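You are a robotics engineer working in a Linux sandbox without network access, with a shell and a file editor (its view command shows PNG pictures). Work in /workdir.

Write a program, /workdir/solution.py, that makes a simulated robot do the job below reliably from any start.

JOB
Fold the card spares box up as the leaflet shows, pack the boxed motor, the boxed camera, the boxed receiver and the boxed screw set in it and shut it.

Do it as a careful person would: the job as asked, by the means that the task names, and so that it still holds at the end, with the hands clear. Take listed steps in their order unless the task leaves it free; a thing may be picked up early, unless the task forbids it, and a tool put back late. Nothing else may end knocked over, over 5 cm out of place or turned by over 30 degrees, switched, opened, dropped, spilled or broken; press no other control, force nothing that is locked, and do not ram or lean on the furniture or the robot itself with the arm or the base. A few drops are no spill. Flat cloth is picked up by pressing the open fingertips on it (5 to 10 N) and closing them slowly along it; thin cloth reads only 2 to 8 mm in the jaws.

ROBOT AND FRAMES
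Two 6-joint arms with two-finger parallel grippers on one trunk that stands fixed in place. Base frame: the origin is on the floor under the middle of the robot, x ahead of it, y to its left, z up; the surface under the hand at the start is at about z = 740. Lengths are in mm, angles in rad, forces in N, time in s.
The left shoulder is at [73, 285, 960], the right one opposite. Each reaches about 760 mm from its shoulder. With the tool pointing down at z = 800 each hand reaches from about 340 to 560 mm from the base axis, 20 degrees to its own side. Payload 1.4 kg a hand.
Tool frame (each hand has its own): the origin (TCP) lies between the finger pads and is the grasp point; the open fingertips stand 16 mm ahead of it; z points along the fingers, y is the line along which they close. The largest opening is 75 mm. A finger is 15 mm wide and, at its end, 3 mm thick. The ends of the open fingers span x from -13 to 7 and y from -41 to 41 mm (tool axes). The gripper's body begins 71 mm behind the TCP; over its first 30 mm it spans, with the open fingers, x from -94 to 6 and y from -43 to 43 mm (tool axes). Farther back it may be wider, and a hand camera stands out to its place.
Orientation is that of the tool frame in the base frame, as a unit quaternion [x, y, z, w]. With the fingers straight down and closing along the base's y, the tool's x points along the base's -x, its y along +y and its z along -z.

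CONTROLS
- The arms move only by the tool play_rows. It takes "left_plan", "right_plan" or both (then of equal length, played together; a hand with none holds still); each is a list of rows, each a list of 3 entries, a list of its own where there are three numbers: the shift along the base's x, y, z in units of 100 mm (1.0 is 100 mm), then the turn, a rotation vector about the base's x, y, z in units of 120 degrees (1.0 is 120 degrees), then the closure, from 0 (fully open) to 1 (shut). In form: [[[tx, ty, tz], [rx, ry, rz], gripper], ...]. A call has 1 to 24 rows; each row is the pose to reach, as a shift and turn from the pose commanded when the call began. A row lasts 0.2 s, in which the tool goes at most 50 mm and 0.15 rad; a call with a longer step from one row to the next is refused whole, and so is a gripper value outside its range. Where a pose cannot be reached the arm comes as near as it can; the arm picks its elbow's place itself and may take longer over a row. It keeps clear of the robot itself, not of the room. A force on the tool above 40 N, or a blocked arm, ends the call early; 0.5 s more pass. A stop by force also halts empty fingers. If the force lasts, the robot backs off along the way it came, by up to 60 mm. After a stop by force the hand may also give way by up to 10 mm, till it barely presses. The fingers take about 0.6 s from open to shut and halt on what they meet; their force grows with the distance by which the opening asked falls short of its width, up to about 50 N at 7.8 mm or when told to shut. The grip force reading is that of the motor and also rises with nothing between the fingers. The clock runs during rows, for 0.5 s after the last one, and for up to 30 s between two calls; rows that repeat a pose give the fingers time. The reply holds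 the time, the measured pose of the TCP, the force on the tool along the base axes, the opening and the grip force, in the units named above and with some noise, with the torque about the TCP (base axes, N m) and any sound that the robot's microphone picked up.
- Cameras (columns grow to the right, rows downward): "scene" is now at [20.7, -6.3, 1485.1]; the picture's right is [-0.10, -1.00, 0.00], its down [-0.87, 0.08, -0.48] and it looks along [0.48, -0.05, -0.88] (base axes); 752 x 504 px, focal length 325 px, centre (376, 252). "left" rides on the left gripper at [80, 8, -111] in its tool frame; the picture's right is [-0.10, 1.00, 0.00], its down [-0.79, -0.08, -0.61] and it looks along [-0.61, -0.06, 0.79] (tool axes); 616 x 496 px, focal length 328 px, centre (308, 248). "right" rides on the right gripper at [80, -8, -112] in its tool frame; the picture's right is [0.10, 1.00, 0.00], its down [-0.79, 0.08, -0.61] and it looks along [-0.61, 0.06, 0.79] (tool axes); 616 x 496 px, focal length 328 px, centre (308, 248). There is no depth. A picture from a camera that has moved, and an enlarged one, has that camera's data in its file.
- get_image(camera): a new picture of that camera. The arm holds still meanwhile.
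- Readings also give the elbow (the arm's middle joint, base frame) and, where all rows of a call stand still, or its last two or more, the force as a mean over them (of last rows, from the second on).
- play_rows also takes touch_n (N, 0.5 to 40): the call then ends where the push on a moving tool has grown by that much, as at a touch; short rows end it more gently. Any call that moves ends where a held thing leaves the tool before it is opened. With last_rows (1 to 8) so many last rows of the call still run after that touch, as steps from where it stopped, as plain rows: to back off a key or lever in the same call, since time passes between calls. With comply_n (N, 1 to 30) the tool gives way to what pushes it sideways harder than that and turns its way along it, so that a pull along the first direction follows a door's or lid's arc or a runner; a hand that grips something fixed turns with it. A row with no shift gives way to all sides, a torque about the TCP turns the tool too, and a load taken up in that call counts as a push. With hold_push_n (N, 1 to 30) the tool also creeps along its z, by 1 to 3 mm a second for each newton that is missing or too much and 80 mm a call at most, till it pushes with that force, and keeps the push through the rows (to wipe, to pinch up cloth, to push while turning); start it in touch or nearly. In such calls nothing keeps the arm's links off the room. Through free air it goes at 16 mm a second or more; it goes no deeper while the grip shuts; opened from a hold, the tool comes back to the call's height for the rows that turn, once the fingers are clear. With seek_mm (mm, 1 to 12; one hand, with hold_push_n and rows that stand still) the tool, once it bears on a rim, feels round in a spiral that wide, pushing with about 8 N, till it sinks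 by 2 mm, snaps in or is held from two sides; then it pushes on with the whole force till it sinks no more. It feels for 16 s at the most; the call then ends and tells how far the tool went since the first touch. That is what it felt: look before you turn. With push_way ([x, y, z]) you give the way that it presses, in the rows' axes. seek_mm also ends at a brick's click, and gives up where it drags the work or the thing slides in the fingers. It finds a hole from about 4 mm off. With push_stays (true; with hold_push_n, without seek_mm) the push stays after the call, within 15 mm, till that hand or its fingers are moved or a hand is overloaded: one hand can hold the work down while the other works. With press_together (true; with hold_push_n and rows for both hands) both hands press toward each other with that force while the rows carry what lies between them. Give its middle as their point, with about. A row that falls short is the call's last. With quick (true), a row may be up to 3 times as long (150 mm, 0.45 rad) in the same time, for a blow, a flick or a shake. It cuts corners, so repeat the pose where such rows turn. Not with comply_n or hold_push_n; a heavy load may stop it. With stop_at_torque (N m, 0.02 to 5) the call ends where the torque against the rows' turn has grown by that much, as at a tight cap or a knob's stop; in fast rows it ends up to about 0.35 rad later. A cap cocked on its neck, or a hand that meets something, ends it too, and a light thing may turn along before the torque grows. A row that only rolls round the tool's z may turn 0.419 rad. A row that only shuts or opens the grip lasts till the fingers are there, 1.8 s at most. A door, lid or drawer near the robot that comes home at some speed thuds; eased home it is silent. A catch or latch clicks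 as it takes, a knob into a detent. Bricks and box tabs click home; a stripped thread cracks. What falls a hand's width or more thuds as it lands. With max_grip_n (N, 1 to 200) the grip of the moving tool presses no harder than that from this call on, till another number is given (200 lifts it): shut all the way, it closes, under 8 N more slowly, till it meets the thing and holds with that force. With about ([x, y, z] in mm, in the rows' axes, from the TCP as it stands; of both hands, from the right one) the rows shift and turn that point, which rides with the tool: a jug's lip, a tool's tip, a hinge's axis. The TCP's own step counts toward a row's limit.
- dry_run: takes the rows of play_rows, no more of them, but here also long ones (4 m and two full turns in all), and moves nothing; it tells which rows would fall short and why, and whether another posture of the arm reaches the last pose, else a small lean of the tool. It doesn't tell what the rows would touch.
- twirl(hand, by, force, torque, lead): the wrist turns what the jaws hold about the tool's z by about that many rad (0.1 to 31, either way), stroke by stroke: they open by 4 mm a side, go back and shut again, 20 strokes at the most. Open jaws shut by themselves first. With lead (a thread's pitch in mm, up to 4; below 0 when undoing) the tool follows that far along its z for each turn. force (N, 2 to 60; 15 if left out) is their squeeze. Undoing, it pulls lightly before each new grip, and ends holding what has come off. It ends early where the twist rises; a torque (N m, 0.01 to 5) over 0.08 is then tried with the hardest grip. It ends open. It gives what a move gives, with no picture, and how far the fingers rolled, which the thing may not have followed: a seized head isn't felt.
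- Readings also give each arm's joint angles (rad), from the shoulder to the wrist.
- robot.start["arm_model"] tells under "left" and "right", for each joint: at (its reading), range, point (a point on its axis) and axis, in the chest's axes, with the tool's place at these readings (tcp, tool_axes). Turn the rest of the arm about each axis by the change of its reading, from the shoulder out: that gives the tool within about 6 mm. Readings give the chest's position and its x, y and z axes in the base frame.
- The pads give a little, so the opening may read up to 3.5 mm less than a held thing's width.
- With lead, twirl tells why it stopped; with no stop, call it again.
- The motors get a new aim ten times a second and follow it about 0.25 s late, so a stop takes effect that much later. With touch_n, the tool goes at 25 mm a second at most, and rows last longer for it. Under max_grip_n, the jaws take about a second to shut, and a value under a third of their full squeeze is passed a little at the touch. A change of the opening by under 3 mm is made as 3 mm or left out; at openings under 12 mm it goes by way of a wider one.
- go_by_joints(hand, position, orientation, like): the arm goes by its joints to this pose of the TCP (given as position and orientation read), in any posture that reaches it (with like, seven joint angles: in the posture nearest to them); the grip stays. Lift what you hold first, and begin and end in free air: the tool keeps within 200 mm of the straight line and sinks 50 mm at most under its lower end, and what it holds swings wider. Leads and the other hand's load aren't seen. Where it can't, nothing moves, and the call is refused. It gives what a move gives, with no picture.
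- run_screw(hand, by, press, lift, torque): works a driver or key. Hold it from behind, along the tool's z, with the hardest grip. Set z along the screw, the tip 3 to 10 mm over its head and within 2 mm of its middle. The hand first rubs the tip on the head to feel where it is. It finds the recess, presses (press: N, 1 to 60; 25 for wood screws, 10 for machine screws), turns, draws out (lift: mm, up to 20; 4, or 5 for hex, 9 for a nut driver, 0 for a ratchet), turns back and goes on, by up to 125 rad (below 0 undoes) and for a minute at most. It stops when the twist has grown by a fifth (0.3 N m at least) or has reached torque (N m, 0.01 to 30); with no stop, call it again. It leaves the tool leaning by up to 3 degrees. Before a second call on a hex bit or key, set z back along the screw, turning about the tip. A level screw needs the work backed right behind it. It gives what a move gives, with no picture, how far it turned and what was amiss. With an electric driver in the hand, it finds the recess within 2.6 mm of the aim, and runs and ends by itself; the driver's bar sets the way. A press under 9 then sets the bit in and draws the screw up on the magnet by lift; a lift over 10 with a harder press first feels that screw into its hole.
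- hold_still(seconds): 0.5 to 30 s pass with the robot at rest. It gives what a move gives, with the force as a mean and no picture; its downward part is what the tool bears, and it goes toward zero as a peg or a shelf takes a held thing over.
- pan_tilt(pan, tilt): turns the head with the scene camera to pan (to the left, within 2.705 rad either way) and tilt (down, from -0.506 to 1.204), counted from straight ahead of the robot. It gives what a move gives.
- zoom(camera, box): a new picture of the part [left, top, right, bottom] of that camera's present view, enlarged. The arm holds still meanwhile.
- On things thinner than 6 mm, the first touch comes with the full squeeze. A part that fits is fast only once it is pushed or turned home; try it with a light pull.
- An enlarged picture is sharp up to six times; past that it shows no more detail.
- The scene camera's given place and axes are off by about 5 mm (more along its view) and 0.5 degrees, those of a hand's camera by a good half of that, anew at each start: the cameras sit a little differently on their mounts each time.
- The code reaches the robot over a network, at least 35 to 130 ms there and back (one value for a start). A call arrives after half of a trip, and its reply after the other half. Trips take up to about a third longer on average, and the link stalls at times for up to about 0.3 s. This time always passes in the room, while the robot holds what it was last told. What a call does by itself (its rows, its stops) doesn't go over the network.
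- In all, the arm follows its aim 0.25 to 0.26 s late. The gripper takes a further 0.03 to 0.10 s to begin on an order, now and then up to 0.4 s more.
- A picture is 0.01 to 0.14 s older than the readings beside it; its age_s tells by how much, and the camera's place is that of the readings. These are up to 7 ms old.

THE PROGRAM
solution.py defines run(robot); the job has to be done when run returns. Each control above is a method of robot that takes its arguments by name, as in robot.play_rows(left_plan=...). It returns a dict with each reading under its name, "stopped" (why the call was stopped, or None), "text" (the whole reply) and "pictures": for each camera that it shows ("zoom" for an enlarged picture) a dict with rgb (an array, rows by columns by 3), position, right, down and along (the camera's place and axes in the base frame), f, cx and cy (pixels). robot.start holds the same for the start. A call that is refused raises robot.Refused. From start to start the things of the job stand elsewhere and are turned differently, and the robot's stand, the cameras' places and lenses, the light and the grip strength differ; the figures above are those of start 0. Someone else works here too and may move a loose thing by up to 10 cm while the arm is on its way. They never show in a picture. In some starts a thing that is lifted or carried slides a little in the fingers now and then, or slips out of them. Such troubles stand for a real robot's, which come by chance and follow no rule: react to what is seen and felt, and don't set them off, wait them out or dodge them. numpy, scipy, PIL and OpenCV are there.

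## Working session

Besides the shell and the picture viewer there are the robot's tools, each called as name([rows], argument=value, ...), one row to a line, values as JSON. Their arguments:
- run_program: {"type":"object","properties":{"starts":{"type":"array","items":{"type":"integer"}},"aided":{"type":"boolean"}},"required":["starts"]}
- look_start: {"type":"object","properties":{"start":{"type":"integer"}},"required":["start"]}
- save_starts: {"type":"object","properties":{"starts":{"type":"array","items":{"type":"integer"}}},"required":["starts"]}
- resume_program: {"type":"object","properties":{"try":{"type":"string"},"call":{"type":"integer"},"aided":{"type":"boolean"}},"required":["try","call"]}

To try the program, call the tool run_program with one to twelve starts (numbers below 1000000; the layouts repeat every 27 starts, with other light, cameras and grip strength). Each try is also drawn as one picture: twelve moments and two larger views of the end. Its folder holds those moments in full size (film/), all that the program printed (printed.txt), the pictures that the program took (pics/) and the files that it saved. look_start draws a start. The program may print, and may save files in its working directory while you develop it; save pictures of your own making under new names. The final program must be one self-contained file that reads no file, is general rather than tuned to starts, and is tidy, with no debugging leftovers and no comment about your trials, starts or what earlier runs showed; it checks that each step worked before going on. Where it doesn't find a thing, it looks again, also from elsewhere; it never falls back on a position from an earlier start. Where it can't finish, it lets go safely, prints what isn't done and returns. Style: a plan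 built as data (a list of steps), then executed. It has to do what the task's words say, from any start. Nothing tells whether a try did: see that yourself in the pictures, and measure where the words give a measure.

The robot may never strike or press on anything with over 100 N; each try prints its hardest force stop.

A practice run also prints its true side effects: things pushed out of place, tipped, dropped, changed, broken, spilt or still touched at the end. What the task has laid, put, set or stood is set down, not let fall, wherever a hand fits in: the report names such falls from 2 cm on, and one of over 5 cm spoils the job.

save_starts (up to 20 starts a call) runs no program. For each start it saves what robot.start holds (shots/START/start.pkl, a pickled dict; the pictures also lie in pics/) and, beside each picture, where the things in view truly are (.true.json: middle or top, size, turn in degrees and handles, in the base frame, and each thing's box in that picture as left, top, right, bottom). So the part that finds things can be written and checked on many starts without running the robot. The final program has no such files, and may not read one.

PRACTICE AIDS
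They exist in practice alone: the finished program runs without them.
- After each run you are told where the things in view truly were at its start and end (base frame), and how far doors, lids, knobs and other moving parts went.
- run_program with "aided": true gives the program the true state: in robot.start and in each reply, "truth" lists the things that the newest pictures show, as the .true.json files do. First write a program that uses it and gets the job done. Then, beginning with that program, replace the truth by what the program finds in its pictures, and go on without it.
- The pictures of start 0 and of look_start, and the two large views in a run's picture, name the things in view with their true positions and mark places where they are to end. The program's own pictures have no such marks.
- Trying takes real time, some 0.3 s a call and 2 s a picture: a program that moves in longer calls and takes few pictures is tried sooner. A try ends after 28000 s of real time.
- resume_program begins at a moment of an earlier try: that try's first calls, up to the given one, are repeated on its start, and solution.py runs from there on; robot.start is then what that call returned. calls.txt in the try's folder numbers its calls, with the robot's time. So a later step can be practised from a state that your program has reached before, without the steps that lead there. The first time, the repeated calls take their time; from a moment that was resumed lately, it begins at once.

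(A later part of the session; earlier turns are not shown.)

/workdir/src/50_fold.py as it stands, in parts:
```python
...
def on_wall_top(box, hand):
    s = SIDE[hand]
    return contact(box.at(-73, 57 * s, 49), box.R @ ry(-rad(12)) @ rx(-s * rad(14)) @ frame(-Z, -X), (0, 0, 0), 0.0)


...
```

```bash
cd /workdir; cat src/55_lid.py; for f in dev/x.py dev/dbg.py dev/go dev/b.sh dev/e3.py dev/e4.py dev/smoke.py; do echo "#### $f"; cat $f; done
```

```text
def firm_ear(work, hand):
    """Hook a back ear forward and squeeze it against its side, so that it stays clear of the back wall."""
    rig, box, s = work.rig, work.box, SIDE[hand]
    spot = box.at(-35, -50 * s, CARD)
    holder = standing(rig.arm[OTHER[hand]], spot, box.R @ (-s * Y), 25)
    press_down(rig, {OTHER[hand]: contact(spot, holder, (0, 0, 0), 0.0)}, 18)
    lean = np.clip((norm((rig.arm[hand].base - box.at(110, 96 * s, 0))[:2]) - 420) / 5, 5, 30)
    R = box.R @ ry(-rad(lean)) @ frame(-Z, -X)

    def jaws(u, opening):
        return box.at(u + 6 + 31 * np.tan(rad(lean)), 96.5 * s, 14), R, opening

    approach(rig, {hand: jaws(104, 58.0)})
    rig.move({hand: [jaws(42, 58.0)]}, 50, rest=1)
    rig.move({hand: [jaws(42, 13.0)]}, rest=5)
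    work.see("ear", False)
    rig.move({hand: [jaws(42, 58.0), jaws(42, 58.0), jaws(85, 58.0)]}, 60)
    let_up(rig, HANDS, 60)
    work.box = box.folded(hand + " back ear", 88)


def handle(box, grasp, push=0.0):
    """The right hand's pose on the front wall; grasp is its place along the wall, its lean and its height."""
    R = box.placing("base")[0] @ rx(rad(grasp[1])) @ frame(-Z, -Y)
    return box.at(-73, grasp[0], grasp[2]), R, 0.0, -push * Z


def take_box(work, grasp):
    rig, box, work.grasp = work.rig, work.box, grasp
    pose = (*handle(box, grasp)[:2], 40.0)
    approach(rig, {"right": drawn_back(pose, 50)})
    rig.move({"right": [pose]}, 50)
    rig.move({"right": [(*pose[:2], 0.0)]}, rest=4)


def carry_box(work, middle, heading, pitch=0.0):
    box = work.box
    path = [box.moved(box.middle + t * (middle - box.middle), box.heading + t * (heading - box.heading))
            for t in np.linspace(0, 1, 5)]
    work.box = path[-1].pitched(pitch)
    work.rig.move({"right": [lifted(handle(b.pitched(2), work.grasp), 3) for b in path] + [handle(work.box, work.grasp, 4)]}, 50, rest=2)


def take_flap(work, panel, grip, slope, width=38.0):
    """Pinch a flap with the left hand; the closing jaws bend it up to slope."""
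    rig, box = work.rig, work.box
    along, radius, skew, side = grip
    start, depth = box.folds[panel], width - radius
    _, out, _, normal = box.folded(panel, slope).crease(panel)
    R = box.folded(panel, slope).pinch(panel, *grip)[1]

    def jaws(angle, opening=None, back=0.0):
        edge = box.folded(panel, angle).pinch(panel, along, width + back, skew, side)[0]
        opening = depth * np.tan(rad(slope - angle)) + CARD if opening is None else opening
        return edge - depth * out + (opening - CARD) / 2 * normal, R, opening

    approach(rig, {"left": jaws(start, 46.0, 32)}, max(SAFE_HEIGHT, jaws(start)[0][2] + 25))
    rig.move({"left": [jaws(start, 46.0, 2)]}, 40, rest=1)
    work.see("under " + panel, False)
    midway = jaws((start + slope) / 2)
    rig.move({"left": [(*midway[:2], 34.0)]}, 30, rest=1)
    rig.move({"left": [(*midway[:2], 0.0)]}, rest=5)
    work.box = box.folded(panel, slope)


def bend(work, panel, grip, *stages):
    """Lead the pinched flap through stages of (its own angle, the back wall's, the lid's); the right hand lays the box flat."""
    box = work.box
    knots = np.array([(box.folds[panel], box.folds["back wall"], box.folds["lid"], box.pitch), *[(*s, 0) for s in stages]], float)
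    steps = np.concatenate([np.linspace(a, b, 2 + int(np.abs(b - a).max() / 8)) for a, b in zip(knots, knots[1:])])
    boxes = [box.folded(panel, a).folded("back wall", b).folded("lid", c).pitched(d) for a, b, c, d in steps]
    work.rig.move({"left": [(*b.pinch(panel, *grip), 0.0, b.crease("lid")[1] - 2 * Z * (b.folds["back wall"] < 6)) for b in boxes],
                   "right": [handle(b, work.grasp, 5) for b in boxes]}, 70, rest=2)
    work.box = boxes[-1]


def bearing(middle, turn):
    """The heading that is turned by so many degrees from the left arm's line of reach."""
    return np.arctan2(middle[1] - 300, middle[0] - 60) + rad(turn)


def raise_lid(work, edge=129.8):
    """With the box tipped, put a finger under the left wing; level the box and push back wall and lid upright."""
    rig, box = work.rig, work.box

    def pin(there, force, gap=0.0):
        slope = rad(there.pitch + there.folds["back wall"] + there.folds["lid"])
        R = box.R @ rz(rad(14)) @ rx(-rad(48)) @ frame(-Z, -Y)
        normal = there.crease("lid")[3]
        spot = (FINGER_EDGE, 6.5 * min(1, 2 * slope) * np.sign(R[:, 1] @ -box.R[:, 0]), -30)
        return contact(there.at(212, edge, -gap, "lid"), R, spot, 0.0, force * normal)

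    def state(pitch, back, lid):
        return box.pitched(pitch).folded("back wall", back).folded("lid", lid)

    under = pin(box, 0, 14)
    approach(rig, {"left": (under[0] + 45 * box.R[:, 1], *under[1:3])}, under[0][2] + 60)
    rig.move({"left": [under]}, 40)
    work.see("under", False)
    back, lid = box.folds["back wall"], box.folds["lid"]
    stages = [(box, 0.3), (state(box.pitch / 2, back / 2 + 14, lid + 2), 2.5), (state(0, max(32, back + box.pitch), lid + 3), 2.2)]
    rig.move({"left": [pin(*stage) for stage in stages], "right": [handle(b, work.grasp, 5) for b, _ in stages]}, 30)
    work.see("32", False)
    rig.move({"left": [pin(state(0, back, lid + 3), 2.0) for back in (45, 60, 75, 90)] + [pin(state(0, 90, 22), 3.0)]}, 60, rest=2)
    work.see("upright", False)
    work.peek("lid")
    rig.robot.hold_still(seconds=5)
    rig.move({"left": [pin(state(0, back, 10), force) for back, force in ((80, 1), (65, 0.5), (48, 0), (35, 0))]}, 60)
    pose = rig.goal("left")
    rig.move({"left": [(pose[0] + 45 * box.R[:, 1], *pose[1:3])]}, 80)
    work.box = state(0, 46, 8)


def fold_flap(work, panel, grip, slope, end, times, stays):
    take_flap(work, panel, grip, slope)
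    work.see("taken", False)
    bend(work, panel, grip, (80, 3, 1))
    for _ in range(times):
        bend(work, panel, grip, (100, 2, 0), (end, 2, 0))
        if times > 1:
            work.rig.robot.hold_still(seconds=10)
    work.see("far", False)
    bend(work, panel, grip, (100, 3, 1), (stays, 8, 3))
    let_go(work, "left", 36.0, 24)


def touching(box, panel, u, v, R, gap=0.0):
    """Where the shut fingertips are over (u, v) of a panel's outer face when some part of the fingers touches it."""
    turn, _ = box.placing(panel)
    hull = np.array([(x, y * (3 + 0.12 * z + 0.0016 * z * z), -z) for z in range(0, 60, 3) for x in (6, -6 - 0.93 * z)
                     for y in (-1, 1)], float) @ R.T @ turn
    outline = np.array(PANELS[panel][3], np.float32)
    over = [cv2.pointPolygonTest(outline, (u + du, v + dv), False) >= 0 for du, dv, _ in hull]
    return box.at(u, v, -hull[over, 2].max() - gap, panel)


def shut_lid(work):
    rig, box = work.rig, work.box

    def pin(back, lid, force=0.0, down=0.0, gap=0.0):
        there, total = box.folded("back wall", back).folded("lid", lid), back + lid
        R = box.R @ rz(rad(np.interp(total, (80, 112), (14, 0)))) @ rx(-rad(np.interp(total, (95, 148), (48, 33)))) @ frame(-Z, -Y)
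        _, out, _, normal = there.crease("lid")
        return touching(there, "lid", 248, np.interp(total, (70, 105), (68, 45)), R, gap), R, 0.0, force * normal - down * out

    back, lid = box.folds["back wall"], box.folds["lid"]
    behind = pin(back, lid, gap=12)
    approach(rig, {"left": (behind[0] + 50 * box.R[:, 1], *behind[1:3])}, behind[0][2] + 50)
    rig.move({"left": [behind]}, 50)
    rig.move({"left": [pin(back, lid, 0.2), pin(60, lid + 2, 0.7), pin(75, lid + 4, 1.2), pin(90, lid + 5, 1.7), pin(90, 20, 2.3, 0.5),
                       pin(90, 30, 2.1, 1.2)]}, 60, rest=1)
    work.see("120", False)
    let_go(work, "right", 24.0, 45)
    work.see("free", False)
    rig.move({"left": [pin(90, 44, 1.9, 1.2), pin(90, 58, 1.7, 0.5)]}, 40, rest=2)
    work.box = box.folded("back wall", 90).folded("lid", 58)
    work.see("148")
    work.mark("low")
    tuck_in(work)


def tuck_in(work):
    rig, box = work.rig, work.box
    start, loose = box.folds["back wall"] + box.folds["lid"] - 90, box.folds["tuck"]

    def tip(R, lid, tuck, panel, u, v, push, gap):
        there = box.folded("back wall", 90).folded("lid", lid).folded("tuck", tuck)
        spot = leading_spot(R, there.crease(panel)[3], 0)
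        return contact(there.at(u, v, -gap, panel), R, spot, 0.0, push)

    def backing(lid, down, forward=0.0):
        return tip(box.R @ rx(-rad(18)) @ frame(-Z, -X), lid, 0, "lid", 130, 5, box.R @ vec(-forward, 0, -down), 0)

    def thumb(lid, tuck, closing=0.0, gap=0.0):
        """On the tuck's outer face, pushing so as to bend it to this angle and to shut the lid with that moment."""
        there = box.folded("back wall", 90).folded("lid", lid).folded("tuck", tuck)
        levers = [np.cross(there.crease(panel)[2], there.at(287, 0, 0, "tuck") - there.crease(panel)[0]) for panel in ("tuck", "lid")]
        push = np.linalg.pinv(levers) @ vec(np.clip(3.8 * (tuck - loose), 0, 185), closing)
        return tip(box.R @ ry(-rad(25)) @ rx(rad(38)) @ frame(-Z, -Y), lid, tuck, "tuck", 287, -24, push, gap)

    def presser(lid, force, gap=0.0):
        return tip(box.R @ ry(-rad(15)) @ rx(rad(30)) @ frame(-Z, -Y), lid, 0, "lid", 250, -28, -force * Z, gap)

    above = thumb(start, loose, 0, 20)
    rig.travel({"right": (above[0] + box.R @ vec(-10, -15, 10), *above[1:3])})
    rig.move({"right": [above, thumb(start, loose), thumb(start + 2, loose + 9, 200)]}, 30, rest=1)
    work.see("thumb", False)
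    rig.move({"left": [lifted(drawn_back(rig.goal("left"), 15), 20)]}, 60)
    rig.travel({"left": lifted(backing(68, 0), 45)})
    rig.move({"right": [thumb(lid, loose + 10, 210) for lid in np.linspace(start + 2, 68, 3)]}, 30)
    work.see("alone", False)
    rig.move({"left": [lifted(backing(68, 0), 10)] + [backing(68, force) for force in (0, 1.5, 3, 4.5, 6, 8)],
              "right": [thumb(68, loose + 10, closing) for closing in (200, 200, 190, 180, 170, 160, 140)]}, 30, rest=1)
    work.see("backed", False)
    extra = np.zeros(3)
    for lid, tuck in ((69, 82), (69, 95), (70, 102), (70, 102), (75, 103), (79, 101), (82, 99)):
        pose = thumb(lid, tuck, 110)
        push = pose[3] + extra
        rig.move({"left": [backing(lid, 10, 0.7 * push @ box.R[:, 0])], "right": [pushing(pose, push)]}, 15, rest=2)
        work.see("%d %d %s" % (lid, tuck, box.R.T @ push), False)
        dbg("     miss", box.R.T @ (rig.goal("right")[0] - rig.arm["right"].pose()[0]))
        extra += rig.make_up("right", 1.5) - push
    work.mark("in")
    rig.move({"left": [backing(82, 16, 2), backing(82, 17)], "right": [pushing(thumb(82, 95), 0.3 * push), lifted(thumb(82, 95, 0, 12), 4)]}, 20, rest=2)
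    work.see("off", False)
    rig.move({"right": [lifted(rig.goal("right"), 32), presser(78, 0, 12)]}, 60)
    rig.move({"right": [presser(82, 1), presser(88, 4), presser(92, 7), presser(93, 12)]}, 20, rest=3)
    work.see("home", False)
    work.mark("home")
    rig.robot.hold_still(seconds=15)
    let_up(rig, HANDS, 80)
    work.box = box.folded("back wall", 90).folded("lid", 90)


# ---------------------------------------------------------------- packing

# Part: (length, width, height), and its place in the box.
PARTS = {
    "boxed receiver": ((54, 34, 20), (36, 38)),
    "boxed screw set": ((48, 34, 22), (36, -36)),
    "boxed motor": ((44, 44, 30), (-20, 38)),
    "boxed camera": ((52, 38, 28), (-20, -36)),
}


def pack(work, name):
    rig, box = work.rig, work.box
    (_, width, height), place = PARTS[name]
    foot, yaw = work.find_part(name)

    def jaws(point, heading, opening):
        return point + 9 * Z, rz(heading) @ rx(rad(25)) @ frame(-Z, -Y), opening

    there, low = jaws(foot, yaw, width + 24.0), jaws(box.at(*place, CARD - 2), box.heading, 0.0)
    approach(rig, {"right": lifted(there, 40)}, TABLE + 90)
    rig.move({"right": [there]}, 40)
    rig.move({"right": [(*there[:2], 0.0)]}, rest=7, max_grip_n=18)
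    work.see("gripped", False)
    rig.move({"right": [lifted((*there[:2], 0.0), 56), lifted(low, 59)]}, 100, rest=1)
    rig.move({"right": [low]}, 35, rest=1)
    work.see("placed", False)
    rig.move({"right": [(*low[:2], width + 12.0)]}, rest=3, max_grip_n=200)
    rig.move({"right": [lifted((*low[:2], width + 12.0), 70)]}, 80)
#### dev/x.py
SMOKE = False
class Work:
    """dev stand-in: state from truth"""
    def __init__(s, rig, st):
        s.rig = rig; s.box = Box(st['middle'], st['angle'], st.get('folds')); s.off = st.get('off'); s.hands = HANDS
        if s.off is None: s.off = st['middle'] - vec(364, 94)
    def mark(s, tag): mark(s.rig, tag, middle=s.box.middle, angle=s.box.heading, folds=s.box.folds, off=s.off)
    def loc(s, h):
        p, R = s.rig.arm[h].pose(); b = s.box; z = b.R.T @ R[:, 2]
        return '%s %s l%.0f,%.0f o%.1f g%.0f F%s' % (h[0].upper(), b.R.T @ (p - b.at(0, 0, 0)), deg(np.arctan2(-z[0], -z[2])), deg(np.arctan2(-z[1], -z[2])), s.rig.arm[h].width, s.rig.arm[h].__dict__.get('grip', 0), np.round(b.R.T @ s.rig.arm[h].force).astype(int))
    def see(s, tag='', update=True, u=(-100, 250), h=130):
        c = s.rig.overview([s.box.at(a, v, w) for a in u for v in (-125, 125) for w in (0, h)])
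        T = SPY.T
        if SMOKE: return c
        if update and T.get('card spares box', {}).get('n') == SPY.n:
            b = T['card spares box']; folds = dict(s.box.folds)
            for k, t in T.items():
                if 'now' in t and t['n'] == SPY.n: folds[k.replace('lid wing', 'wing').replace('lid flap', 'tuck').replace('lid tuck', 'tuck')] = t['now']
            hd = rad(b['yaw'] + 90); pitch = deg(np.arcsin(np.clip((b['centre'][2] - 741.3) / 78, -1, 1))); pitch = max(pitch, 0) if b['tilt'] else 0
            s.box = Box(vec(*b['centre'][:2]) + s.off + 78 * (1 - np.cos(rad(pitch))) * vec(np.cos(hd), np.sin(hd)), hd, folds, pitch)
        dbg(); SPY.show(tag); _OUT[-1] += ' | ' + ' '.join(s.loc(h) for h in s.hands if s.rig.arm[h].pose()[0][2] < 960)
        return c
    def expect(s, **folds):
        s.box = Box(s.box.middle, s.box.heading, {**s.box.folds, **{k.replace('_', ' '): v for k, v in folds.items()}})
    def peek(s, panel):
        m, out, axis, n = s.box.crease(panel)
        s.rig.overview([m + 20 * out + d for d in (20 * X, -20 * X)])
        for k, t in SPY.T.items():
            if not SMOKE and t['n'] == SPY.n and 'now' in t and ('wing' in k or 'flap' in k or k in ('lid', 'back wall')):
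                dbg('   ', k, t['now']); s.box = s.box.folded(k.replace('lid wing', 'wing').replace('lid flap', 'tuck').replace('lid tuck', 'tuck'), t['now'])
    def find_part(s, name):
        s.rig.overview([vec(337, -191, 744) + d for d in (70 * X, -70 * X)])
        t = SPY.T.get(name) or dict(centre=[337, -191], yaw=-90)
        return vec(*(vec(*t['centre'][:2]) + s.off), 744), rad(t['yaw'] + 90)
#### dev/dbg.py
# ---- dev only
import pickle, base64, zlib, time, traceback
np.set_printoptions(suppress=True, precision=1, linewidth=200)
_OUT = []; ONLY = []
def dbg(*a):
    _OUT.append(' '.join('%.2f' % x if isinstance(x, float) else str(x) for x in a))
class Spy:
    """wraps robot: logs calls, keeps truth"""
    def __init__(s, robot, n0=0):
        s._r = robot; s.start = robot.start; s.Refused = robot.Refused; s.n = n0; s.log = []; s.T = {}; s.cams = []; s.states = {}
        s._truth(robot.start)
    def _truth(s, r):
        t = r.get('truth') or []
        for a in (t['things'] if isinstance(t, dict) else t): s.T[a['name'].replace('card spares box ', '')] = dict(a, n=s.n)
    def __getattr__(s, name):
        f = getattr(s._r, name)
        def call(**kw):
            r = f(**kw); s.n += 1; s._truth(r)
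            extra = [l for l in r['text'].split('\n') if l and not l.startswith(('t:', 'left_', 'right_', 'chest', 'head', 'left joints', 'right joints', 'stops so far'))]
            if extra and name not in ('get_image', 'zoom'): dbg('  #', s.n, ' | '.join(extra)[:260])
            s.log.append(dict({k: v for k, v in r.items() if k not in ('pictures', 'text')}, n=s.n, name=name))
            return r
        return call
    def show(s, tag=''):
        b = s.T.get('card spares box')
        if not b: return
        ab = {'inner wall': 'in', 'wall top': 'top', 'front wall': 'F', 'back wall': 'B', 'left side': 'L', 'right side': 'R', 'lid': 'lid'}
        dbg(s.n, tag, '| box', '%d,%d,%d %d %d' % (*b['centre'], b['yaw'], b['tilt']), '' if b['n'] == s.n else '(old)', ' '.join(('%s=%.1f' if ONLY else '%s=%.0f') % (ab.get(k) or ''.join(w[0] for w in k.split()), t['now']) for k, t in sorted(s.T.items()) if 'now' in t and t['n'] == s.n and abs(t['now']) > .5 and (not ONLY or any(o in k for o in ONLY))))
def _wrap(name):
    f = getattr(Rig, name)
    def g(self, *a, **k):
        c = f(self, *a, **k)
        SPY.cams.append(dict(n=SPY.n, p=c.p, R=c.R, f=c.f, centre=c.centre, T=dict(SPY.T), kind=a[0] if name == 'look' else 'scene', q={h: self.arm[h].q for h in HANDS}, width={h: self.arm[h].width for h in HANDS}, error={h: self.arm[h].error for h in HANDS}, goal={h: self.arm[h].goal for h in HANDS}, force={h: self.arm[h].force for h in HANDS}))
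        return c
    setattr(Rig, name, g)
_wrap('look'); _wrap('overview')
def mark(rig, tag, **extra):
    SPY.states[tag] = dict(n=SPY.n, arms={h: pickle.loads(pickle.dumps(rig.arm[h].__dict__)) for h in HANDS}, scene=(rig.scene.p, rig.scene.R, rig.scene.f, rig.scene.centre), extra=pickle.loads(pickle.dumps(extra)))
    dbg('MARK', tag, 'call', SPY.n)
def begin(robot):
    global SPY
    if STATE is None:
        SPY = Spy(robot); return Rig(SPY), None
    st = pickle.loads(zlib.decompress(base64.b64decode(STATE)))
    SPY = Spy(robot, st['n']); rig = Rig.__new__(Rig); rig.robot = SPY; rig.heard = []; rig.arm = {}
    for h in HANDS:
        rig.arm[h] = Arm.__new__(Arm); rig.arm[h].__dict__.update(dict(dict(strained=st['arms'][h]['goal'], push=NO_PUSH, astray=True), **st['arms'][h]))
    rig.scene = Camera(np.zeros((504, 752, 3), np.uint8), *st['scene'])
    return rig, st['extra']
def run(robot):
    rig, st = begin(robot)
    try: experiment(rig, st)
    except Exception: dbg(traceback.format_exc()); print('EXC')
    pickle.dump(dict(log=SPY.log, cams=SPY.cams, states=SPY.states), open('log.pkl', 'wb'))
    open('out.txt', 'w').write('\n'.join(l for l in _OUT if l) + '\n')
#### dev/go
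#!/bin/bash
# go EXP [RUN TAG]: build with Ex helper and smoke test
cd /workdir; cat dev/x.py $1 > /tmp/e.py; dev/b.sh /tmp/e.py $2 $3 && python3 dev/smoke.py
#### dev/b.sh
#!/bin/bash
# b.sh EXP.py [RUN TAG]
cd /workdir
{ cat src/*.py dev/dbg.py
if [ -n "$2" ]; then python3 -c "
import pickle,zlib,base64,glob,sys
r=sorted(glob.glob('runs/$2*'))[-1]
s=pickle.load(open(r+'/log.pkl','rb'))['states']['$3']
print('STATE = %r'%base64.b64encode(zlib.compress(pickle.dumps(s))).decode()); print('resume',r[5:],s['n'],file=sys.stderr)"
else echo "STATE = None"; fi
cat $1; } > solution.py
python3 -c "import solution"
#### dev/e3.py
def experiment(rig, st):
    w = Work(rig, st); w.see('start')
    roll_front(w); park(rig); w.see('rolled'); w.mark('rolled')
    firm_ear(w, 'left'); firm_ear(w, 'right'); park(rig); w.see('firm'); w.peek('back wall'); w.mark('firm')
#### dev/e4.py
def experiment(rig, st):
    ONLY[:] = ['back wall', 'lid', 'wing', 'tuck']
    w = Work(rig, st); w.grasp = (-42, 41)
    def look(tag, panel): park(rig, ['left']); w.see(tag); w.peek(panel); w.mark(tag)
    def lift(): return max(0, 14 - w.box.folds['back wall'] - .6 * w.box.folds['lid']) * .46
    def regrip(g): let_go(w, 'right', 40, 30); w.see(); take_box(w, g)
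    regrip((-12, 30)); carry_box(w, vec(325, 85), rad(46)); w.see('placed'); w.peek('lid')
    fold_flap(w, 'tuck', (58, 20, -40, -1), 25, 108, 1, 62); w.expect(tuck=56); look('tuck', 'tuck')
    carry_box(w, vec(345, 200), bearing(vec(345, 200), 15)); regrip((-55, 46))
    carry_box(w, vec(345, 245), bearing(vec(345, 245), 2), lift()); w.see('placed')
    fold_flap(w, 'right wing', (15, 20, 26, 1), 50, 150, 2, 88); look('rwing', 'right wing')
    carry_box(w, vec(350, 110), bearing(vec(350, 110), 20), lift()); w.see('placed')
    fold_flap(w, 'left wing', (0, 20, -28, -1), 50, 150, 2, 88); look('lwing', 'left wing'); w.peek('tuck')
    carry_box(w, vec(350, 80), rad(-4), 12); w.see('placed')
    raise_lid(w, 93.2); park(rig, ['left']); carry_box(w, vec(378, 125), rad(0)); let_go(w, 'right', 40); park(rig); look('open', 'lid')
    for name in PARTS: pack(w, name)
    park(rig); look('packed', 'tuck')
    shut_lid(w); park(rig); w.see('shut'); rig.robot.hold_still(seconds=20); w.see('shut', True, (-60, 60), 50); w.mark('shut')
#### dev/smoke.py
"""kinematic smoke test of solution.py: exceptions, joint limits, hand-hand / plate clearances"""
import sys, os, pickle, json, numpy as np
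sys.path.insert(0, '/workdir'); os.chdir('/tmp')
import solution as S
def spheres(h, q, o):
    p, R, pts, _ = S.chain(h, q); L = []
    for z in (0, 15, 30, 45, 60, 72, 85):
        for x in np.linspace(np.interp(z, (0, 54, 72), (-6, -57, -94)), 6, 2 + z // 15):
            for k in (-1, 1): L.append((x, k * min(45, o / 2 + 3 + .12 * z + .0016 * z * z), -z, 0))
    L += [(x, y, z, 0) for x in (-94, -68, -42, -16, 10) for y in (-45, -22, 0, 22, 45) for z in (-87, -110)]
    L += [(-44, 0, z, 29) for z in (-125, -150)] + [(80, 8 * S.SIDE[h], -127, 17), (20, 0, -135, 6), (50, 0, -131, 6)]
    L = np.array(L, float); W = np.c_[p + (L[:, :3] + [0, 0, 16]) @ R.T, L[:, 3]]
    return np.r_[W, links(h, q)]
def links(h, q):
    p, R, pts, ax = S.chain(h, q); sh, el, fa, wr = pts[1:5]; f = S.unit(fa - el)
    R2 = np.column_stack([f, ax[1], np.cross(f, ax[1])]) @ S.ry(np.arctan2(60, 245))
    L = [(wr, 42), (wr + 60 * S.SIDE[h] * ax[4], 38), (fa, 46)] + [(el + R2 @ S.vec(x, 0, 60), r) for x, r in ((180, 36), (120, 36), (65, 40), (10, 45))] + [(sh + t * (el - sh), r) for t, r in ((1, 56), (.75, 52), (.5, 42))]
    return np.array([[*a, r] for a, r in L])
class Fake:
    class Refused(Exception): pass
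    def __init__(s):
        s.start = pickle.load(open('/workdir/shots/1/start.pkl', 'rb')); s.n = 0; s.rows = 0; s.warn = {}
        st = pickle.loads(S.zlib.decompress(S.base64.b64decode(S.STATE))) if S.STATE else None
        s.aim = {h: st['arms'][h]['aim'] if st else S.Arm(h, s.start).aim for h in S.HANDS}; s.w = {h: 0. for h in S.HANDS}; s.n = st['n'] if st else 0
        s.q = {h: S.inverse(h, *s.aim[h]) for h in S.HANDS}; s.goals = {h: [] for h in S.HANDS}
    def reply(s):
        r = dict(stopped=None, text='', pictures={}, t=0.)
        for h in S.HANDS:
            q = s.q[h]; r.update({h + '_joint angles': np.insert(q, 2, 0), h + '_position': S.chain(h, q)[0], h + '_width': max(2, s.w[h]), h + '_force': [0, 0, 0], h + '_torque': [0, 0, 0], h + '_finger_force': 0})
        return r
    def note(s, key, value, info=''):
        f = sys._getframe(); names = []
        while f:
            if f.f_code.co_filename.endswith('solution.py') and f.f_code.co_name not in ('call', 'send', 'move', 'travel', 'run'): names.append(f.f_code.co_name)
            f = f.f_back
        key = (key, '<'.join(names[:3]))
        if key not in s.warn or value < s.warn[key][0]: s.warn[key] = (value, s.n, info)
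    def check(s, q, tag):
        B = {h: spheres(h, q[h], s.w[h]) for h in S.HANDS}; a, b = B['left'], B['right']
        D = np.linalg.norm(a[:, None, :3] - b[None, :, :3], axis=2) - a[:, None, 3] - b[None, :, 3]; d = D.min()
        nm = lambda i: ['upper', 'elbow', 'elbow', 'fa4', 'fa3', 'fa2', 'fa1', 'pitchlink', 'motor', 'wrist', 'stalk', 'stalk', 'cam', 'cyl', 'cyl'][len(a) - 1 - i] if len(a) - 1 - i < 15 else 'body' if len(a) - 1 - i < 65 else 'finger'
        if d < 25: s.note('hands' + tag, d, '/'.join(map(nm, np.unravel_index(D.argmin(), D.shape))))
        for h in S.HANDS:
            c = B[h][:-3]; d = (np.hypot(np.maximum(c[:, 0] - 147, 0), np.maximum(c[:, 2] - 893, 0)) - c[:, 3]).min()
            if d < 20: s.note('plate ' + h + tag, d)
            d = np.maximum([388, 398, 0] - c[:, :3], c[:, :3] - [900, 900, 872]); d = (np.linalg.norm(np.maximum(d, 0), axis=1) - c[:, 3]).min()
            if d < 20 and not tag: s.note('tub ' + h, d)
            d = (c[30:, 2] - c[30:, 3]).min() - 740
            if d < 10 and not tag: s.note('table ' + h, d)
    def send(s, rows):
        for i in range(len(next(iter(rows.values())))):
            for h in rows:
                q = s.q[h] = rows[h][i][0]; s.w[h] = rows[h][i][1]; m = np.minimum(q - S.JOINT_LOW, S.JOINT_HIGH - q)
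                if m.min() < .06: s.note('limit %s j%d' % (h, m.argmin()), S.deg(m.min()), np.round(S.chain(h, q)[0]))
            s.check(s.q, '')
    def play_rows(s, **k):
        n = max(len(k.get(h + '_plan', [])) for h in S.HANDS); s.rows += n; start = dict(s.aim)
        for i in range(n):
            for h in S.HANDS:
                if h + '_plan' in k:
                    t, r, _ = k[h + '_plan'][i]; s.aim[h] = (start[h][0] + 100 * np.array(t), S.expm(np.array(r) * S.rad(120)) @ start[h][1])
            s.check({h: S.inverse(h, *s.aim[h]) for h in S.HANDS}, ' aim')
        s.n += 1; return s.reply()
    def hold_still(s, **k): s.n += 1; return s.reply()
    def get_image(s, camera): s.n += 1; return dict(text='', pictures={camera: s.start['pictures'][camera]})
    def zoom(s, camera, box): s.n += 1; return dict(text='', pictures={'zoom': s.start['pictures'][camera]})
f = Fake(); send = S.Rig.send
def spy(rig, rows, **o): f.send(rows); return send(rig, rows, **o)
S.Rig.send = spy; S.SMOKE = [float(a) for a in sys.argv[1:]] or True
S.run(f)
for (k, where), (v, n, info) in f.warn.items(): print('%s %.0f call %d %s %s' % (k, v, n, where, info))
t = open('/tmp/out.txt').read()
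print('\n'.join([l[:150] for l in t[t.index('Traceback'):].split('\n') if l.strip() and l.strip()[0] not in '~^'][-9:]) if 'Traceback' in t else 'smoke ok', f.n, 'calls', f.rows, 'rows')
```

```bash
cd /workdir; sed -i 's|box.R @ ry(-rad(12)) @ rx(-s \* rad(14)) @ frame(-Z, -X), (0, 0, 0), 0.0)|box.R @ ry(rad(3)) @ rx(-s * rad(21)) @ frame(-Z, vec(-1, 0.15 * s, 0)), (0, 0, 0), 0.0)|' src/50_fold.py; dev/go dev/e3.py 034 upright; cat dev/plan.py; cat dev/util.py; cat dev/m.py
```

```text
plate left 13 call 221 approach<roll_front<experiment 
plate left aim 8 call 221 approach<roll_front<experiment 
plate left 18 call 222 roll_front<experiment 
hands 22 call 228 roll_front<experiment body/body
smoke ok 278 calls 415 rows
exec(open('/workdir/dev/off.py').read())
def hull(o):
    L = []
    for z in (0, 8, 16, 24, 32, 40, 48, 56, 64, 72, 85):
        for x in np.linspace(np.interp(z, (0, 54, 72), (-6, -57, -94)), 6, 2 + z // 12):
            for k in (-1, 1): L.append((x, k * min(45, o / 2 + 3 + .12 * z + .0016 * z * z), -z, 0))
    L += [(x, y, z, 0) for x in (-94, -68, -42, -16, 10) for y in (-25, 0, 25) for z in (-87, -110)]
    L += [(x, y, z, 0) for x in (-72, -44, -16) for y in (-45, 45) for z in (-87, -110)]
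    L += [(-44, 0, z, 29) for z in (-125, -150)] + [(80, 0, -127, 19), (20, 0, -135, 6), (50, 0, -131, 6)]
    return np.array(L, float)
HULL = {}
def body(h, pose):
    q, s = ik(h, pose); o = round(pose[2]) if len(pose) > 2 else 0
    L = HULL.setdefault(o, hull(o)) if o not in HULL else HULL[o]; pts = chain(h, q)[2]
    W = np.c_[pose[0] + L[:, :3] @ pose[1].T, L[:, 3]]
    return np.r_[W, links(h, q)], s, -np.r_[L[:, 2], [-200] * 10]
def boxdist(c, lo, hi):
    d = np.maximum(np.array(lo) - c[:, :3], c[:, :3] - np.array(hi)); return (np.linalg.norm(np.maximum(d, 0), axis=1) + np.minimum(d.max(1), 0) - c[:, 3]).min()
def panel_dist(box, panel, c):
    R, p = box.placing(panel); l = (c[:, :3] - p) @ R; P = np.array(PANELS[panel][3], float); e = np.roll(P, -1, 0) - P
    n = np.c_[e[:, 1], -e[:, 0]] / np.linalg.norm(e, axis=1)[:, None]; n *= np.sign(np.sum(n * (P - P.mean(0)), 1))[:, None]
    out = ((l[:, None, :2] - P[None]) * n[None]).sum(2).max(1)
    return out, l[:, 2] - 1.5
class Room:
    def __init__(s, dx=0, dy=0): s.tray = vec(339 + dx, -173 + dy); s.edge = 160 + dx; s.tub = vec(388 + dx, 398 + dy); s.leaf = 704 + dx
    def clear(s, c):
        return dict(tub=boxdist(c, (*s.tub, 0), (900, 900, 872)), tray=boxdist(c, (*(s.tray - 85), 0), (*(s.tray + 85), 775)), leaf=s.leaf - (c[:, 0] + c[:, 3]).max(), plate=boxdist(c[:-3], (-500, -500, 800), (147, 500, 893)))
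    def box(s, b):
        P = np.array([b.at(u, v, 0) for u in (-78, 0, 78) for v in (-99, 99)]); c = np.c_[P, np.zeros(6)]; c[:, 2] = 745
        Q = np.array([[*b.at(*uv, 0, k), 0] for k in ('lid', 'tuck', 'left wing', 'right wing') for uv in PANELS[k][3]]); d = s.clear(Q)
        return dict(btray=min(d['tray'], boxdist(c, (*(s.tray - 108), 0), (*(s.tray + 108), 775))), bedge=P[:, 0].min() - s.edge + 10, btub=d['tub'], bleaf=d['leaf'])
ROOMS = [Room(0, 0), Room(-10, -45), Room(115, -45), Room(115, 95), Room(-10, 95)]
def check(room, items):
    """items: (box, {hand: pose}, panels to keep clear of) -> dict of margins"""
    m = {}
    def put(k, v): m[k] = min(m.get(k, 999), v)
    for box, poses, panels in items:
        B = {}
        for h, p in poses.items():
            c, s, depth = body(h, p); B[h] = c; put('slack' + h[0], s)
            for k, v in room.clear(c).items(): put(k, v)
            put('table', (c[depth > 30, 2] - c[depth > 30, 3]).min() - 740)
            for k in panels.get(h, ()):
                out, n = panel_dist(box, k, c[depth > 20]); put(k, (np.hypot(np.maximum(out, 0), n) - c[depth > 20, 3]).min() if k not in panels.get('signed', ()) else (np.maximum(out, n) - c[depth > 20, 3]).min())
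        if len(B) == 2:
            a, b = (np.r_[B[h][:-15:3], B[h][-15:]] for h in HANDS); put('hands', (np.linalg.norm(a[:, None, :3] - b[None, :, :3], axis=2) - a[:, None, 3] - b[None, :, 3]).min())
        for k, v in room.box(box).items(): put(k, v)
    return m
NEED = dict(slackl=(0, 1), slackr=(0, 1), hands=(20, .5), tub=(5, .5), tray=(0, .8), leaf=(10, .5), plate=(0, .8), table=(0, 1), btray=(0, 1), bedge=(0, 1), btub=(0, .5), bleaf=(10, .5))
def score(m): return min((v - NEED.get(k, (-3, 1.5))[0]) * NEED.get(k, (-3, 1.5))[1] for k, v in m.items())
def show(m): return ' '.join('%s=%.0f' % (k, v) for k, v in m.items() if (v - NEED.get(k, (-3, 1.5))[0]) * NEED.get(k, (-3, 1.5))[1] < 16)
def opt(f, lo, hi, n=60, it=9, seed=0):
    r = np.random.default_rng(seed); lo, hi = np.array(lo, float), np.array(hi, float); X_ = r.uniform(lo, hi, (3 * n, len(lo))); best = (-999, None)
    for i in range(it):
        s = np.array([score(f(x)) for x in X_]); o = np.argsort(-s)
        if s[o[0]] > best[0]: best = (s[o[0]], X_[o[0]])
        E = np.r_[X_[o[:n // 6]], [best[1]]]; X_ = np.clip(r.multivariate_normal((E.mean(0) + best[1]) / 2, 1.5 * np.cov(E.T) + np.diag((hi - lo) * .01) ** 2, n), lo, hi)
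    return best
BUILT = dict(dict.fromkeys(PANELS, 0.), **{k: 90. for k in PANELS if 'side' in k or 'ear' in k or k in ('front wall', 'wall top', 'inner wall')})
import json, numpy as np, cv2
from PIL import Image
def load(p):
    p=p.replace('.png','').replace('.json','')
    d=json.load(open(p+'.json'))
    d={k:(np.array(v) if isinstance(v,list) else v) for k,v in d.items()}
    d['rgb']=np.array(Image.open(p+'.png').convert('RGB'))
    return d
def proj(c,P):
    Q=np.asarray(P,float)-c['position']
    z=Q@c['along']
    return np.stack([c['cx']+c['f']*(Q@c['right'])/z, c['cy']+c['f']*(Q@c['down'])/z],-1)
def rect(c,cen,ang,z,ur,vr,s):
    us=np.arange(ur[1],ur[0],-1/s); vs=np.arange(vr[1],vr[0],-1/s)
    V,U=np.meshgrid(vs,us)
    ca,sa=np.cos(ang),np.sin(ang)
    P=np.stack([cen[0]+ca*U-sa*V,cen[1]+sa*U+ca*V,np.full_like(U,z)],-1)
    px=proj(c,P).astype(np.float32)
    return cv2.remap(c['rgb'],px[...,0]-.5,px[...,1]-.5,cv2.INTER_CUBIC)
import glob, pickle
HALF=[(303,0),(303,76),(265.5,87.3),(265.5,93.2),(259,93.2),(245,129.8),(169.3,129.8),(152,119.5),(140,110),(131,99),(128,93.2),(122.7,93.2),(122.7,97.3),(73.3,97.3),(73.3,100.2),(126,100.2),(126,131),(107,140.5),(73.3,140.5),(73.3,142),(-73.3,142),(-73.3,140.5),(-112.5,140.5),(-132.6,130.5),(-132.6,100.2),(-73.3,100.2),(-73.3,98.3),(-123,98.3),(-123,94.3),(-172.5,91.3),(-172.5,71),(-175.3,69.5),(-175.3,37.5),(-172.5,36),(-172.5,0)]
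OUT=np.array(HALF+[(u,-v) for u,v in HALF[-2:0:-1]],float)
def runlog(run):
    run=sorted(glob.glob('/workdir/runs/%s*'%run))[-1] if not run.startswith('/') else run
    log=pickle.load(open(run+'/log.pkl','rb'))
    fs=sorted([f for f in glob.glob(run+'/pics/*.png') if '/000_' not in f],key=lambda f:int(f.split('/')[-1].split('_')[0]))
    k=0
    for a,e in zip(log,log[1:]):
        for key in a:
            if key.startswith(('left_','right_')): e.setdefault(key,a[key])
        if e['cams'] and k<len(fs): e['file']=fs[k]; k+=1
    return log
PIV={'inner wall':(-128.6,0),'wall top':(-121.7,0),'front wall':(-76.5,0),'left front ear':(-73.3,119.8),'right front ear':(-73.3,-119.8),'left side':(0,96.5),'right side':(0,-96.5),'back wall':(76.5,0),'left back ear':(73.2,119.8),'right back ear':(73.2,-119.8)}
def truepose(e):
    t=e['truth']; t=t['things'] if isinstance(t,dict) else t
    A=[];B=[]
    for a in t:
        n=a['name'].replace('card spares box ','')
        if n in PIV: A.append(PIV[n]); B.append(a['pivot'][:2])
    A=np.array(A)@[1,1j];B=np.array(B)@[1,1j]
    r=np.sum((B-B.mean())*np.conj(A-A.mean())); r/=abs(r); c=B.mean()-r*A.mean()
    return np.array([c.real,c.imag]),np.angle(r)
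#!/usr/bin/env python3
"""montage: m.py RUN cols width names..."""
import sys, glob
from PIL import Image, ImageDraw
run=sorted(glob.glob('/workdir/runs/%s*'%('' if sys.argv[1]=='last' else sys.argv[1])),key=lambda p:int(p.split('/')[-1].split('_')[0]))[-1]
cols=int(sys.argv[2]); w=int(sys.argv[3]); fs=[]
for n in sys.argv[4:] or ['*']:
    if n.startswith('f'): fs+=sorted(glob.glob(run+'/film/%s*.png'%n[1:]))
    elif '-' in n and n[0].isdigit():
        a,b=map(int,n.split('-')); fs+=[f for f in sorted(glob.glob(run+'/pics/*.png')) if a<=int(f.split('/')[-1].split('_')[0])<=b]
    elif n.isdigit(): fs+=sorted(glob.glob(run+'/pics/%03d_*.png'%int(n)))
    elif n.startswith('/'): fs+=sorted(glob.glob(run+n))
    else: fs+=[f for f in sorted(glob.glob(run+'/pics/*%s*.png'%n)) if '/000_' not in f]
ims=[Image.open(f).convert('RGB') for f in fs]
h=int(w*min(i.height/i.width for i in ims))
W=Image.new('RGB',(w*cols,h*((len(ims)+cols-1)//cols)))
for k,(f,i) in enumerate(zip(fs,ims)):
    s=min(w/i.width,h/i.height); i=i.resize((int(i.width*s),int(i.height*s)),Image.LANCZOS)
    d=ImageDraw.Draw(i); t=f.split('/')[-1][:-4]; d.rectangle([0,0,6*len(t)+4,12],fill='black'); d.text((2,0),t,fill='yellow')
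    W.paste(i,((k%cols)*w,(k//cols)*h))
W.save('/workdir/pics/m.png'); print(run,len(ims),W.size)resume 034_start1 214
```

resume_program(try="034_start1", call=214, aided=true)

```text
start 1: the program ran to its end; ended at 601 s after 64 calls; force stops 0; side effects: none; picture: runs/049_start1/film.png
truly, at the start (base frame, mm): card spares box middle [364.0, 94.0, 741.0], turned -83.0 degrees; boxed motor middle [292.0, -143.0, 759.0], turned -96.0 degrees; card spares box inside top [366.0, 94.0, 743.0], turned -83.0 degrees; boxed camera middle [289.0, -233.0, 758.0], turned -88.0 degrees; boxed receiver middle [384.0, -148.0, 754.0], turned -96.0 degrees; boxed screw set middle [381.0, -238.0, 755.0], turned -88.0 degrees; card spares box right front ear middle [277.0, -36.0, 741.0], turned to -0.0 degrees (shut 90.0, open 0.0); card spares box front wall middle [266.0, 82.0, 741.0], turned to -0.0 degrees (shut 90.0, open 0.0); card spares box wall top middle [240.0, 79.0, 741.0], turned to -0.0 degrees (shut 90.0, open 0.0); card spares box inner wall middle [215.0, 76.0, 741.0], turned to 0.0 degrees (shut 90.0, open 0.0); card spares box right side middle [378.0, -24.0, 741.0], turned to 0.0 degrees (shut 90.0, open 0.0); card spares box left front ear middle [249.0, 200.0, 741.0], turned to -0.0 degrees (shut 90.0, open 0.0); order tray middle [337.0, -191.0, 745.0], turned -92.0 degrees; card spares box left side middle [350.0, 212.0, 741.0], turned to 0.0 degrees (shut 90.0, open 0.0); card spares box right back ear middle [476.0, -12.0, 741.0], turned to 0.0 degrees (shut 90.0, open 0.0); card spares box back wall middle [463.0, 106.0, 741.0], turned to -0.0 degrees (shut 90.0, open 0.0)
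truly, at the end (base frame, mm): card spares box middle [389.0, 107.0, 741.0], turned -100.0 degrees; boxed motor middle [292.0, -143.0, 759.0], turned -96.0 degrees; card spares box inside top [391.0, 107.0, 743.0], turned -100.0 degrees; boxed camera middle [289.0, -233.0, 758.0], turned -88.0 degrees; boxed receiver middle [384.0, -148.0, 754.0], turned -96.0 degrees; boxed screw set middle [381.0, -238.0, 755.0], turned -88.0 degrees; card spares box left front ear middle [325.0, 191.0, 767.0], turned to 81.2 degrees (shut 90.0, open 0.0); card spares box inner wall middle [304.0, 123.0, 797.0], turned to 32.5 degrees (shut 90.0, open 0.0); card spares box left side middle [407.0, 205.0, 764.0], turned to 82.7 degrees (shut 90.0, open 0.0); card spares box wall top middle [286.0, 126.0, 779.0], turned to 56.8 degrees (shut 90.0, open 0.0); order tray middle [337.0, -191.0, 745.0], turned -92.0 degrees; card spares box front wall middle [299.0, 124.0, 759.0], turned to 50.2 degrees (shut 90.0, open 0.0); card spares box left back ear middle [474.0, 167.0, 767.0], turned to 89.9 degrees (shut 90.0, open 0.0); landing pad middle [557.0, -363.0, 764.0], its own corners [[566.0, -369.0, 741.0], [483.0, -275.0, 750.0], [546.0, -312.0, 830.0], [661.0, -477.0, 741.0]], 19% lying open; card spares box right front ear middle [299.0, 50.0, 768.0], turned to 79.4 degrees (shut 90.0, open 0.0); card spares box back wall middle [486.0, 89.0, 742.0], turned to 0.8 degrees (shut 90.0, open 0.0)
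truly, parts that move: card spares box right front ear turns from 90 (shut) to 0 (open) degrees: -0 at the start, -25.6 to 128.5 on the way, 79.4 at the end; card spares box front wall turns from 90 (shut) to 0 (open) degrees: -0 at the start, -0 to 97.1 on the way, 50.2 at the end; card spares box wall top turns from 90 (shut) to 0 (open) degrees: -0 at the start, -0 to 97.9 on the way, 56.8 at the end; card spares box inner wall turns from 90 (shut) to 0 (open) degrees: 0 at the start, 0 to 61.7 on the way, 32.5 at the end; card spares box right side turns from 90 (shut) to 0 (open) degrees: 0 at the start, 0 to 146.8 on the way, 80.5 at the end; card spares box left front ear turns from 90 (shut) to 0 (open) degrees: -0 at the start, -21.4 to 145.1 on the way, 81.2 at the end; card spares box left side turns from 90 (shut) to 0 (open) degrees: 0 at the start, 0 to 145.4 on the way, 82.7 at the end; card spares box right back ear turns from 90 (shut) to 0 (open) degrees: 0 at the start, -26.1 to 158.6 on the way, 93.3 at the end
```

```bash
cd /workdir; dev/o
```

```text
== 049_start1
215 start | box 380,112,741 -100 0  B=2 F=48 in=1 lbe=63 lfe=84 L=87 rfe=84 top=1 | 
  # 222 left hand out of reach, approached as far as the arm can: row 4 (row 4: the arm would meet the robot's body; short by 3.0 mm and 0.0 rad)
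224 113 | box 380,112,741 -100 0  F=91 in=12 lbe=63 lfe=91 L=85 rbe=79 rfe=90 R=86 top=17 | L [-85.5  15.   86.8] l-5,34 o50.0 g0 F[-8 -1 -1] R [ 42.8 -47.6   1.9] l-3,-29 o74.8 g0 F[ 1 -2 23]
226 157 | box 380,112,741 -100 0  F=91 in=13 lbe=63 lfe=94 L=85 rbe=79 rfe=94 R=86 top=55 | L [-65.2  15.8  66.4] l-5,34 o50.3 g0 F[-5 -2  4] R [ 42.7 -47.6   1.8] l-3,-29 o74.8 g1 F[-1 -1 22]
228 203 | box 380,112,741 -100 0  F=90 in=16 lbe=63 lfe=92 L=90 rbe=79 rfe=92 R=90 top=98 | L [-62.5  14.5  35.4] l-4,34 o47.6 g0 F[ 0 -1  6] R [ 42.7 -47.7   1.8] l-3,-29 o74.8 g0 F[ 0 -1 23]
230 237 | box 380,112,741 -100 0  F=90 in=47 lbe=63 lfe=90 L=90 rbe=79 rfe=90 R=90 top=97 | L [-64.9  12.5  21.7] l-4,35 o30.1 g0 F[1 0 5] R [ 42.7 -47.7   1.7] l-3,-29 o74.8 g1 F[ 0 -2 24]
233 squeezed | box 381,112,741 -100 0  F=89 in=60 lbe=63 lfe=90 L=90 rbe=79 rfe=90 R=90 top=97 | L [-67.6  13.3  20.1] l-5,35 o20.7 g10 F[ 2 -2  1] R [ 42.6 -47.9   1.7] l-3,-29 o74.8 g0 F[-1 -2 23]
MARK squeezed call 233
239 pressed | box 381,109,741 -99 0  B=1 F=89 in=62 lbe=63 lfe=90 L=90 rbe=79 rfe=90 R=90 top=97 | L [-68.6   8.9  18.7] l-4,35 o20.7 g10 F[-1  1 18] R [-73.3 -59.7  44.8] l5,-21 o0.0 g41 F[-1  0 23]
241 opened | box 382,109,742 -100 0  B=1 F=88 in=57 lbe=63 lfe=90 L=90 rbe=79 rfe=90 R=90 top=97 | L [-64.9   7.3  19.8] l-5,35 o24.1 g3 F[-1  2 -1] R [-73.7 -59.7  44.9] l6,-21 o0.0 g41 F[ 0 -1 22]
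  # 242 stopped in row 4 (left hand): the held thing left the tool; the commanded pose is now the measured one
247 both | box 382,109,742 -100 0  B=2 F=77 in=27 lbe=63 lfe=88 L=88 rbe=79 rfe=89 R=90 top=82 | L [-73.8  54.9  49.9] l5,21 o0.0 g46 F[ 1  0 26] R [-75.7 -58.3  50. ] l6,-22 o0.0 g41 F[-1  1  1]
251 rolled | box 389,107,741 -100 0  B=2 F=52 in=32 lbe=63 lfe=85 L=87 rfe=85 top=57 | 
MARK rolled call 251
261 ear | box 389,107,741 -100 0  B=1 F=51 in=32 lbe=165 lfe=84 L=86 rbe=79 rfe=85 R=87 top=57 | L [49.3 94.6  5.2] l-8,0 o12.8 g1 F[ 4  0 -1] R [-41.2 -50.8   2.8] l1,-25 o0.0 g41 F[ 0 -1 22]
273 ear | box 389,107,741 -100 0  B=1 F=50 in=32 lbe=90 lfe=81 L=83 rbe=159 rfe=80 R=81 top=57 | L [-39.7  47.8   4.3] l1,26 o0.0 g45 F[ 0  0 24] R [ 64.5 -94.7   7.5] l-22,-1 o13.4 g1 F[3 2 0]
277 firm | box 389,107,741 -100 0  B=1 F=50 in=32 lbe=90 lfe=81 L=83 rfe=79 top=57 | 
    back wall 0.80
MARK firm call 278
```

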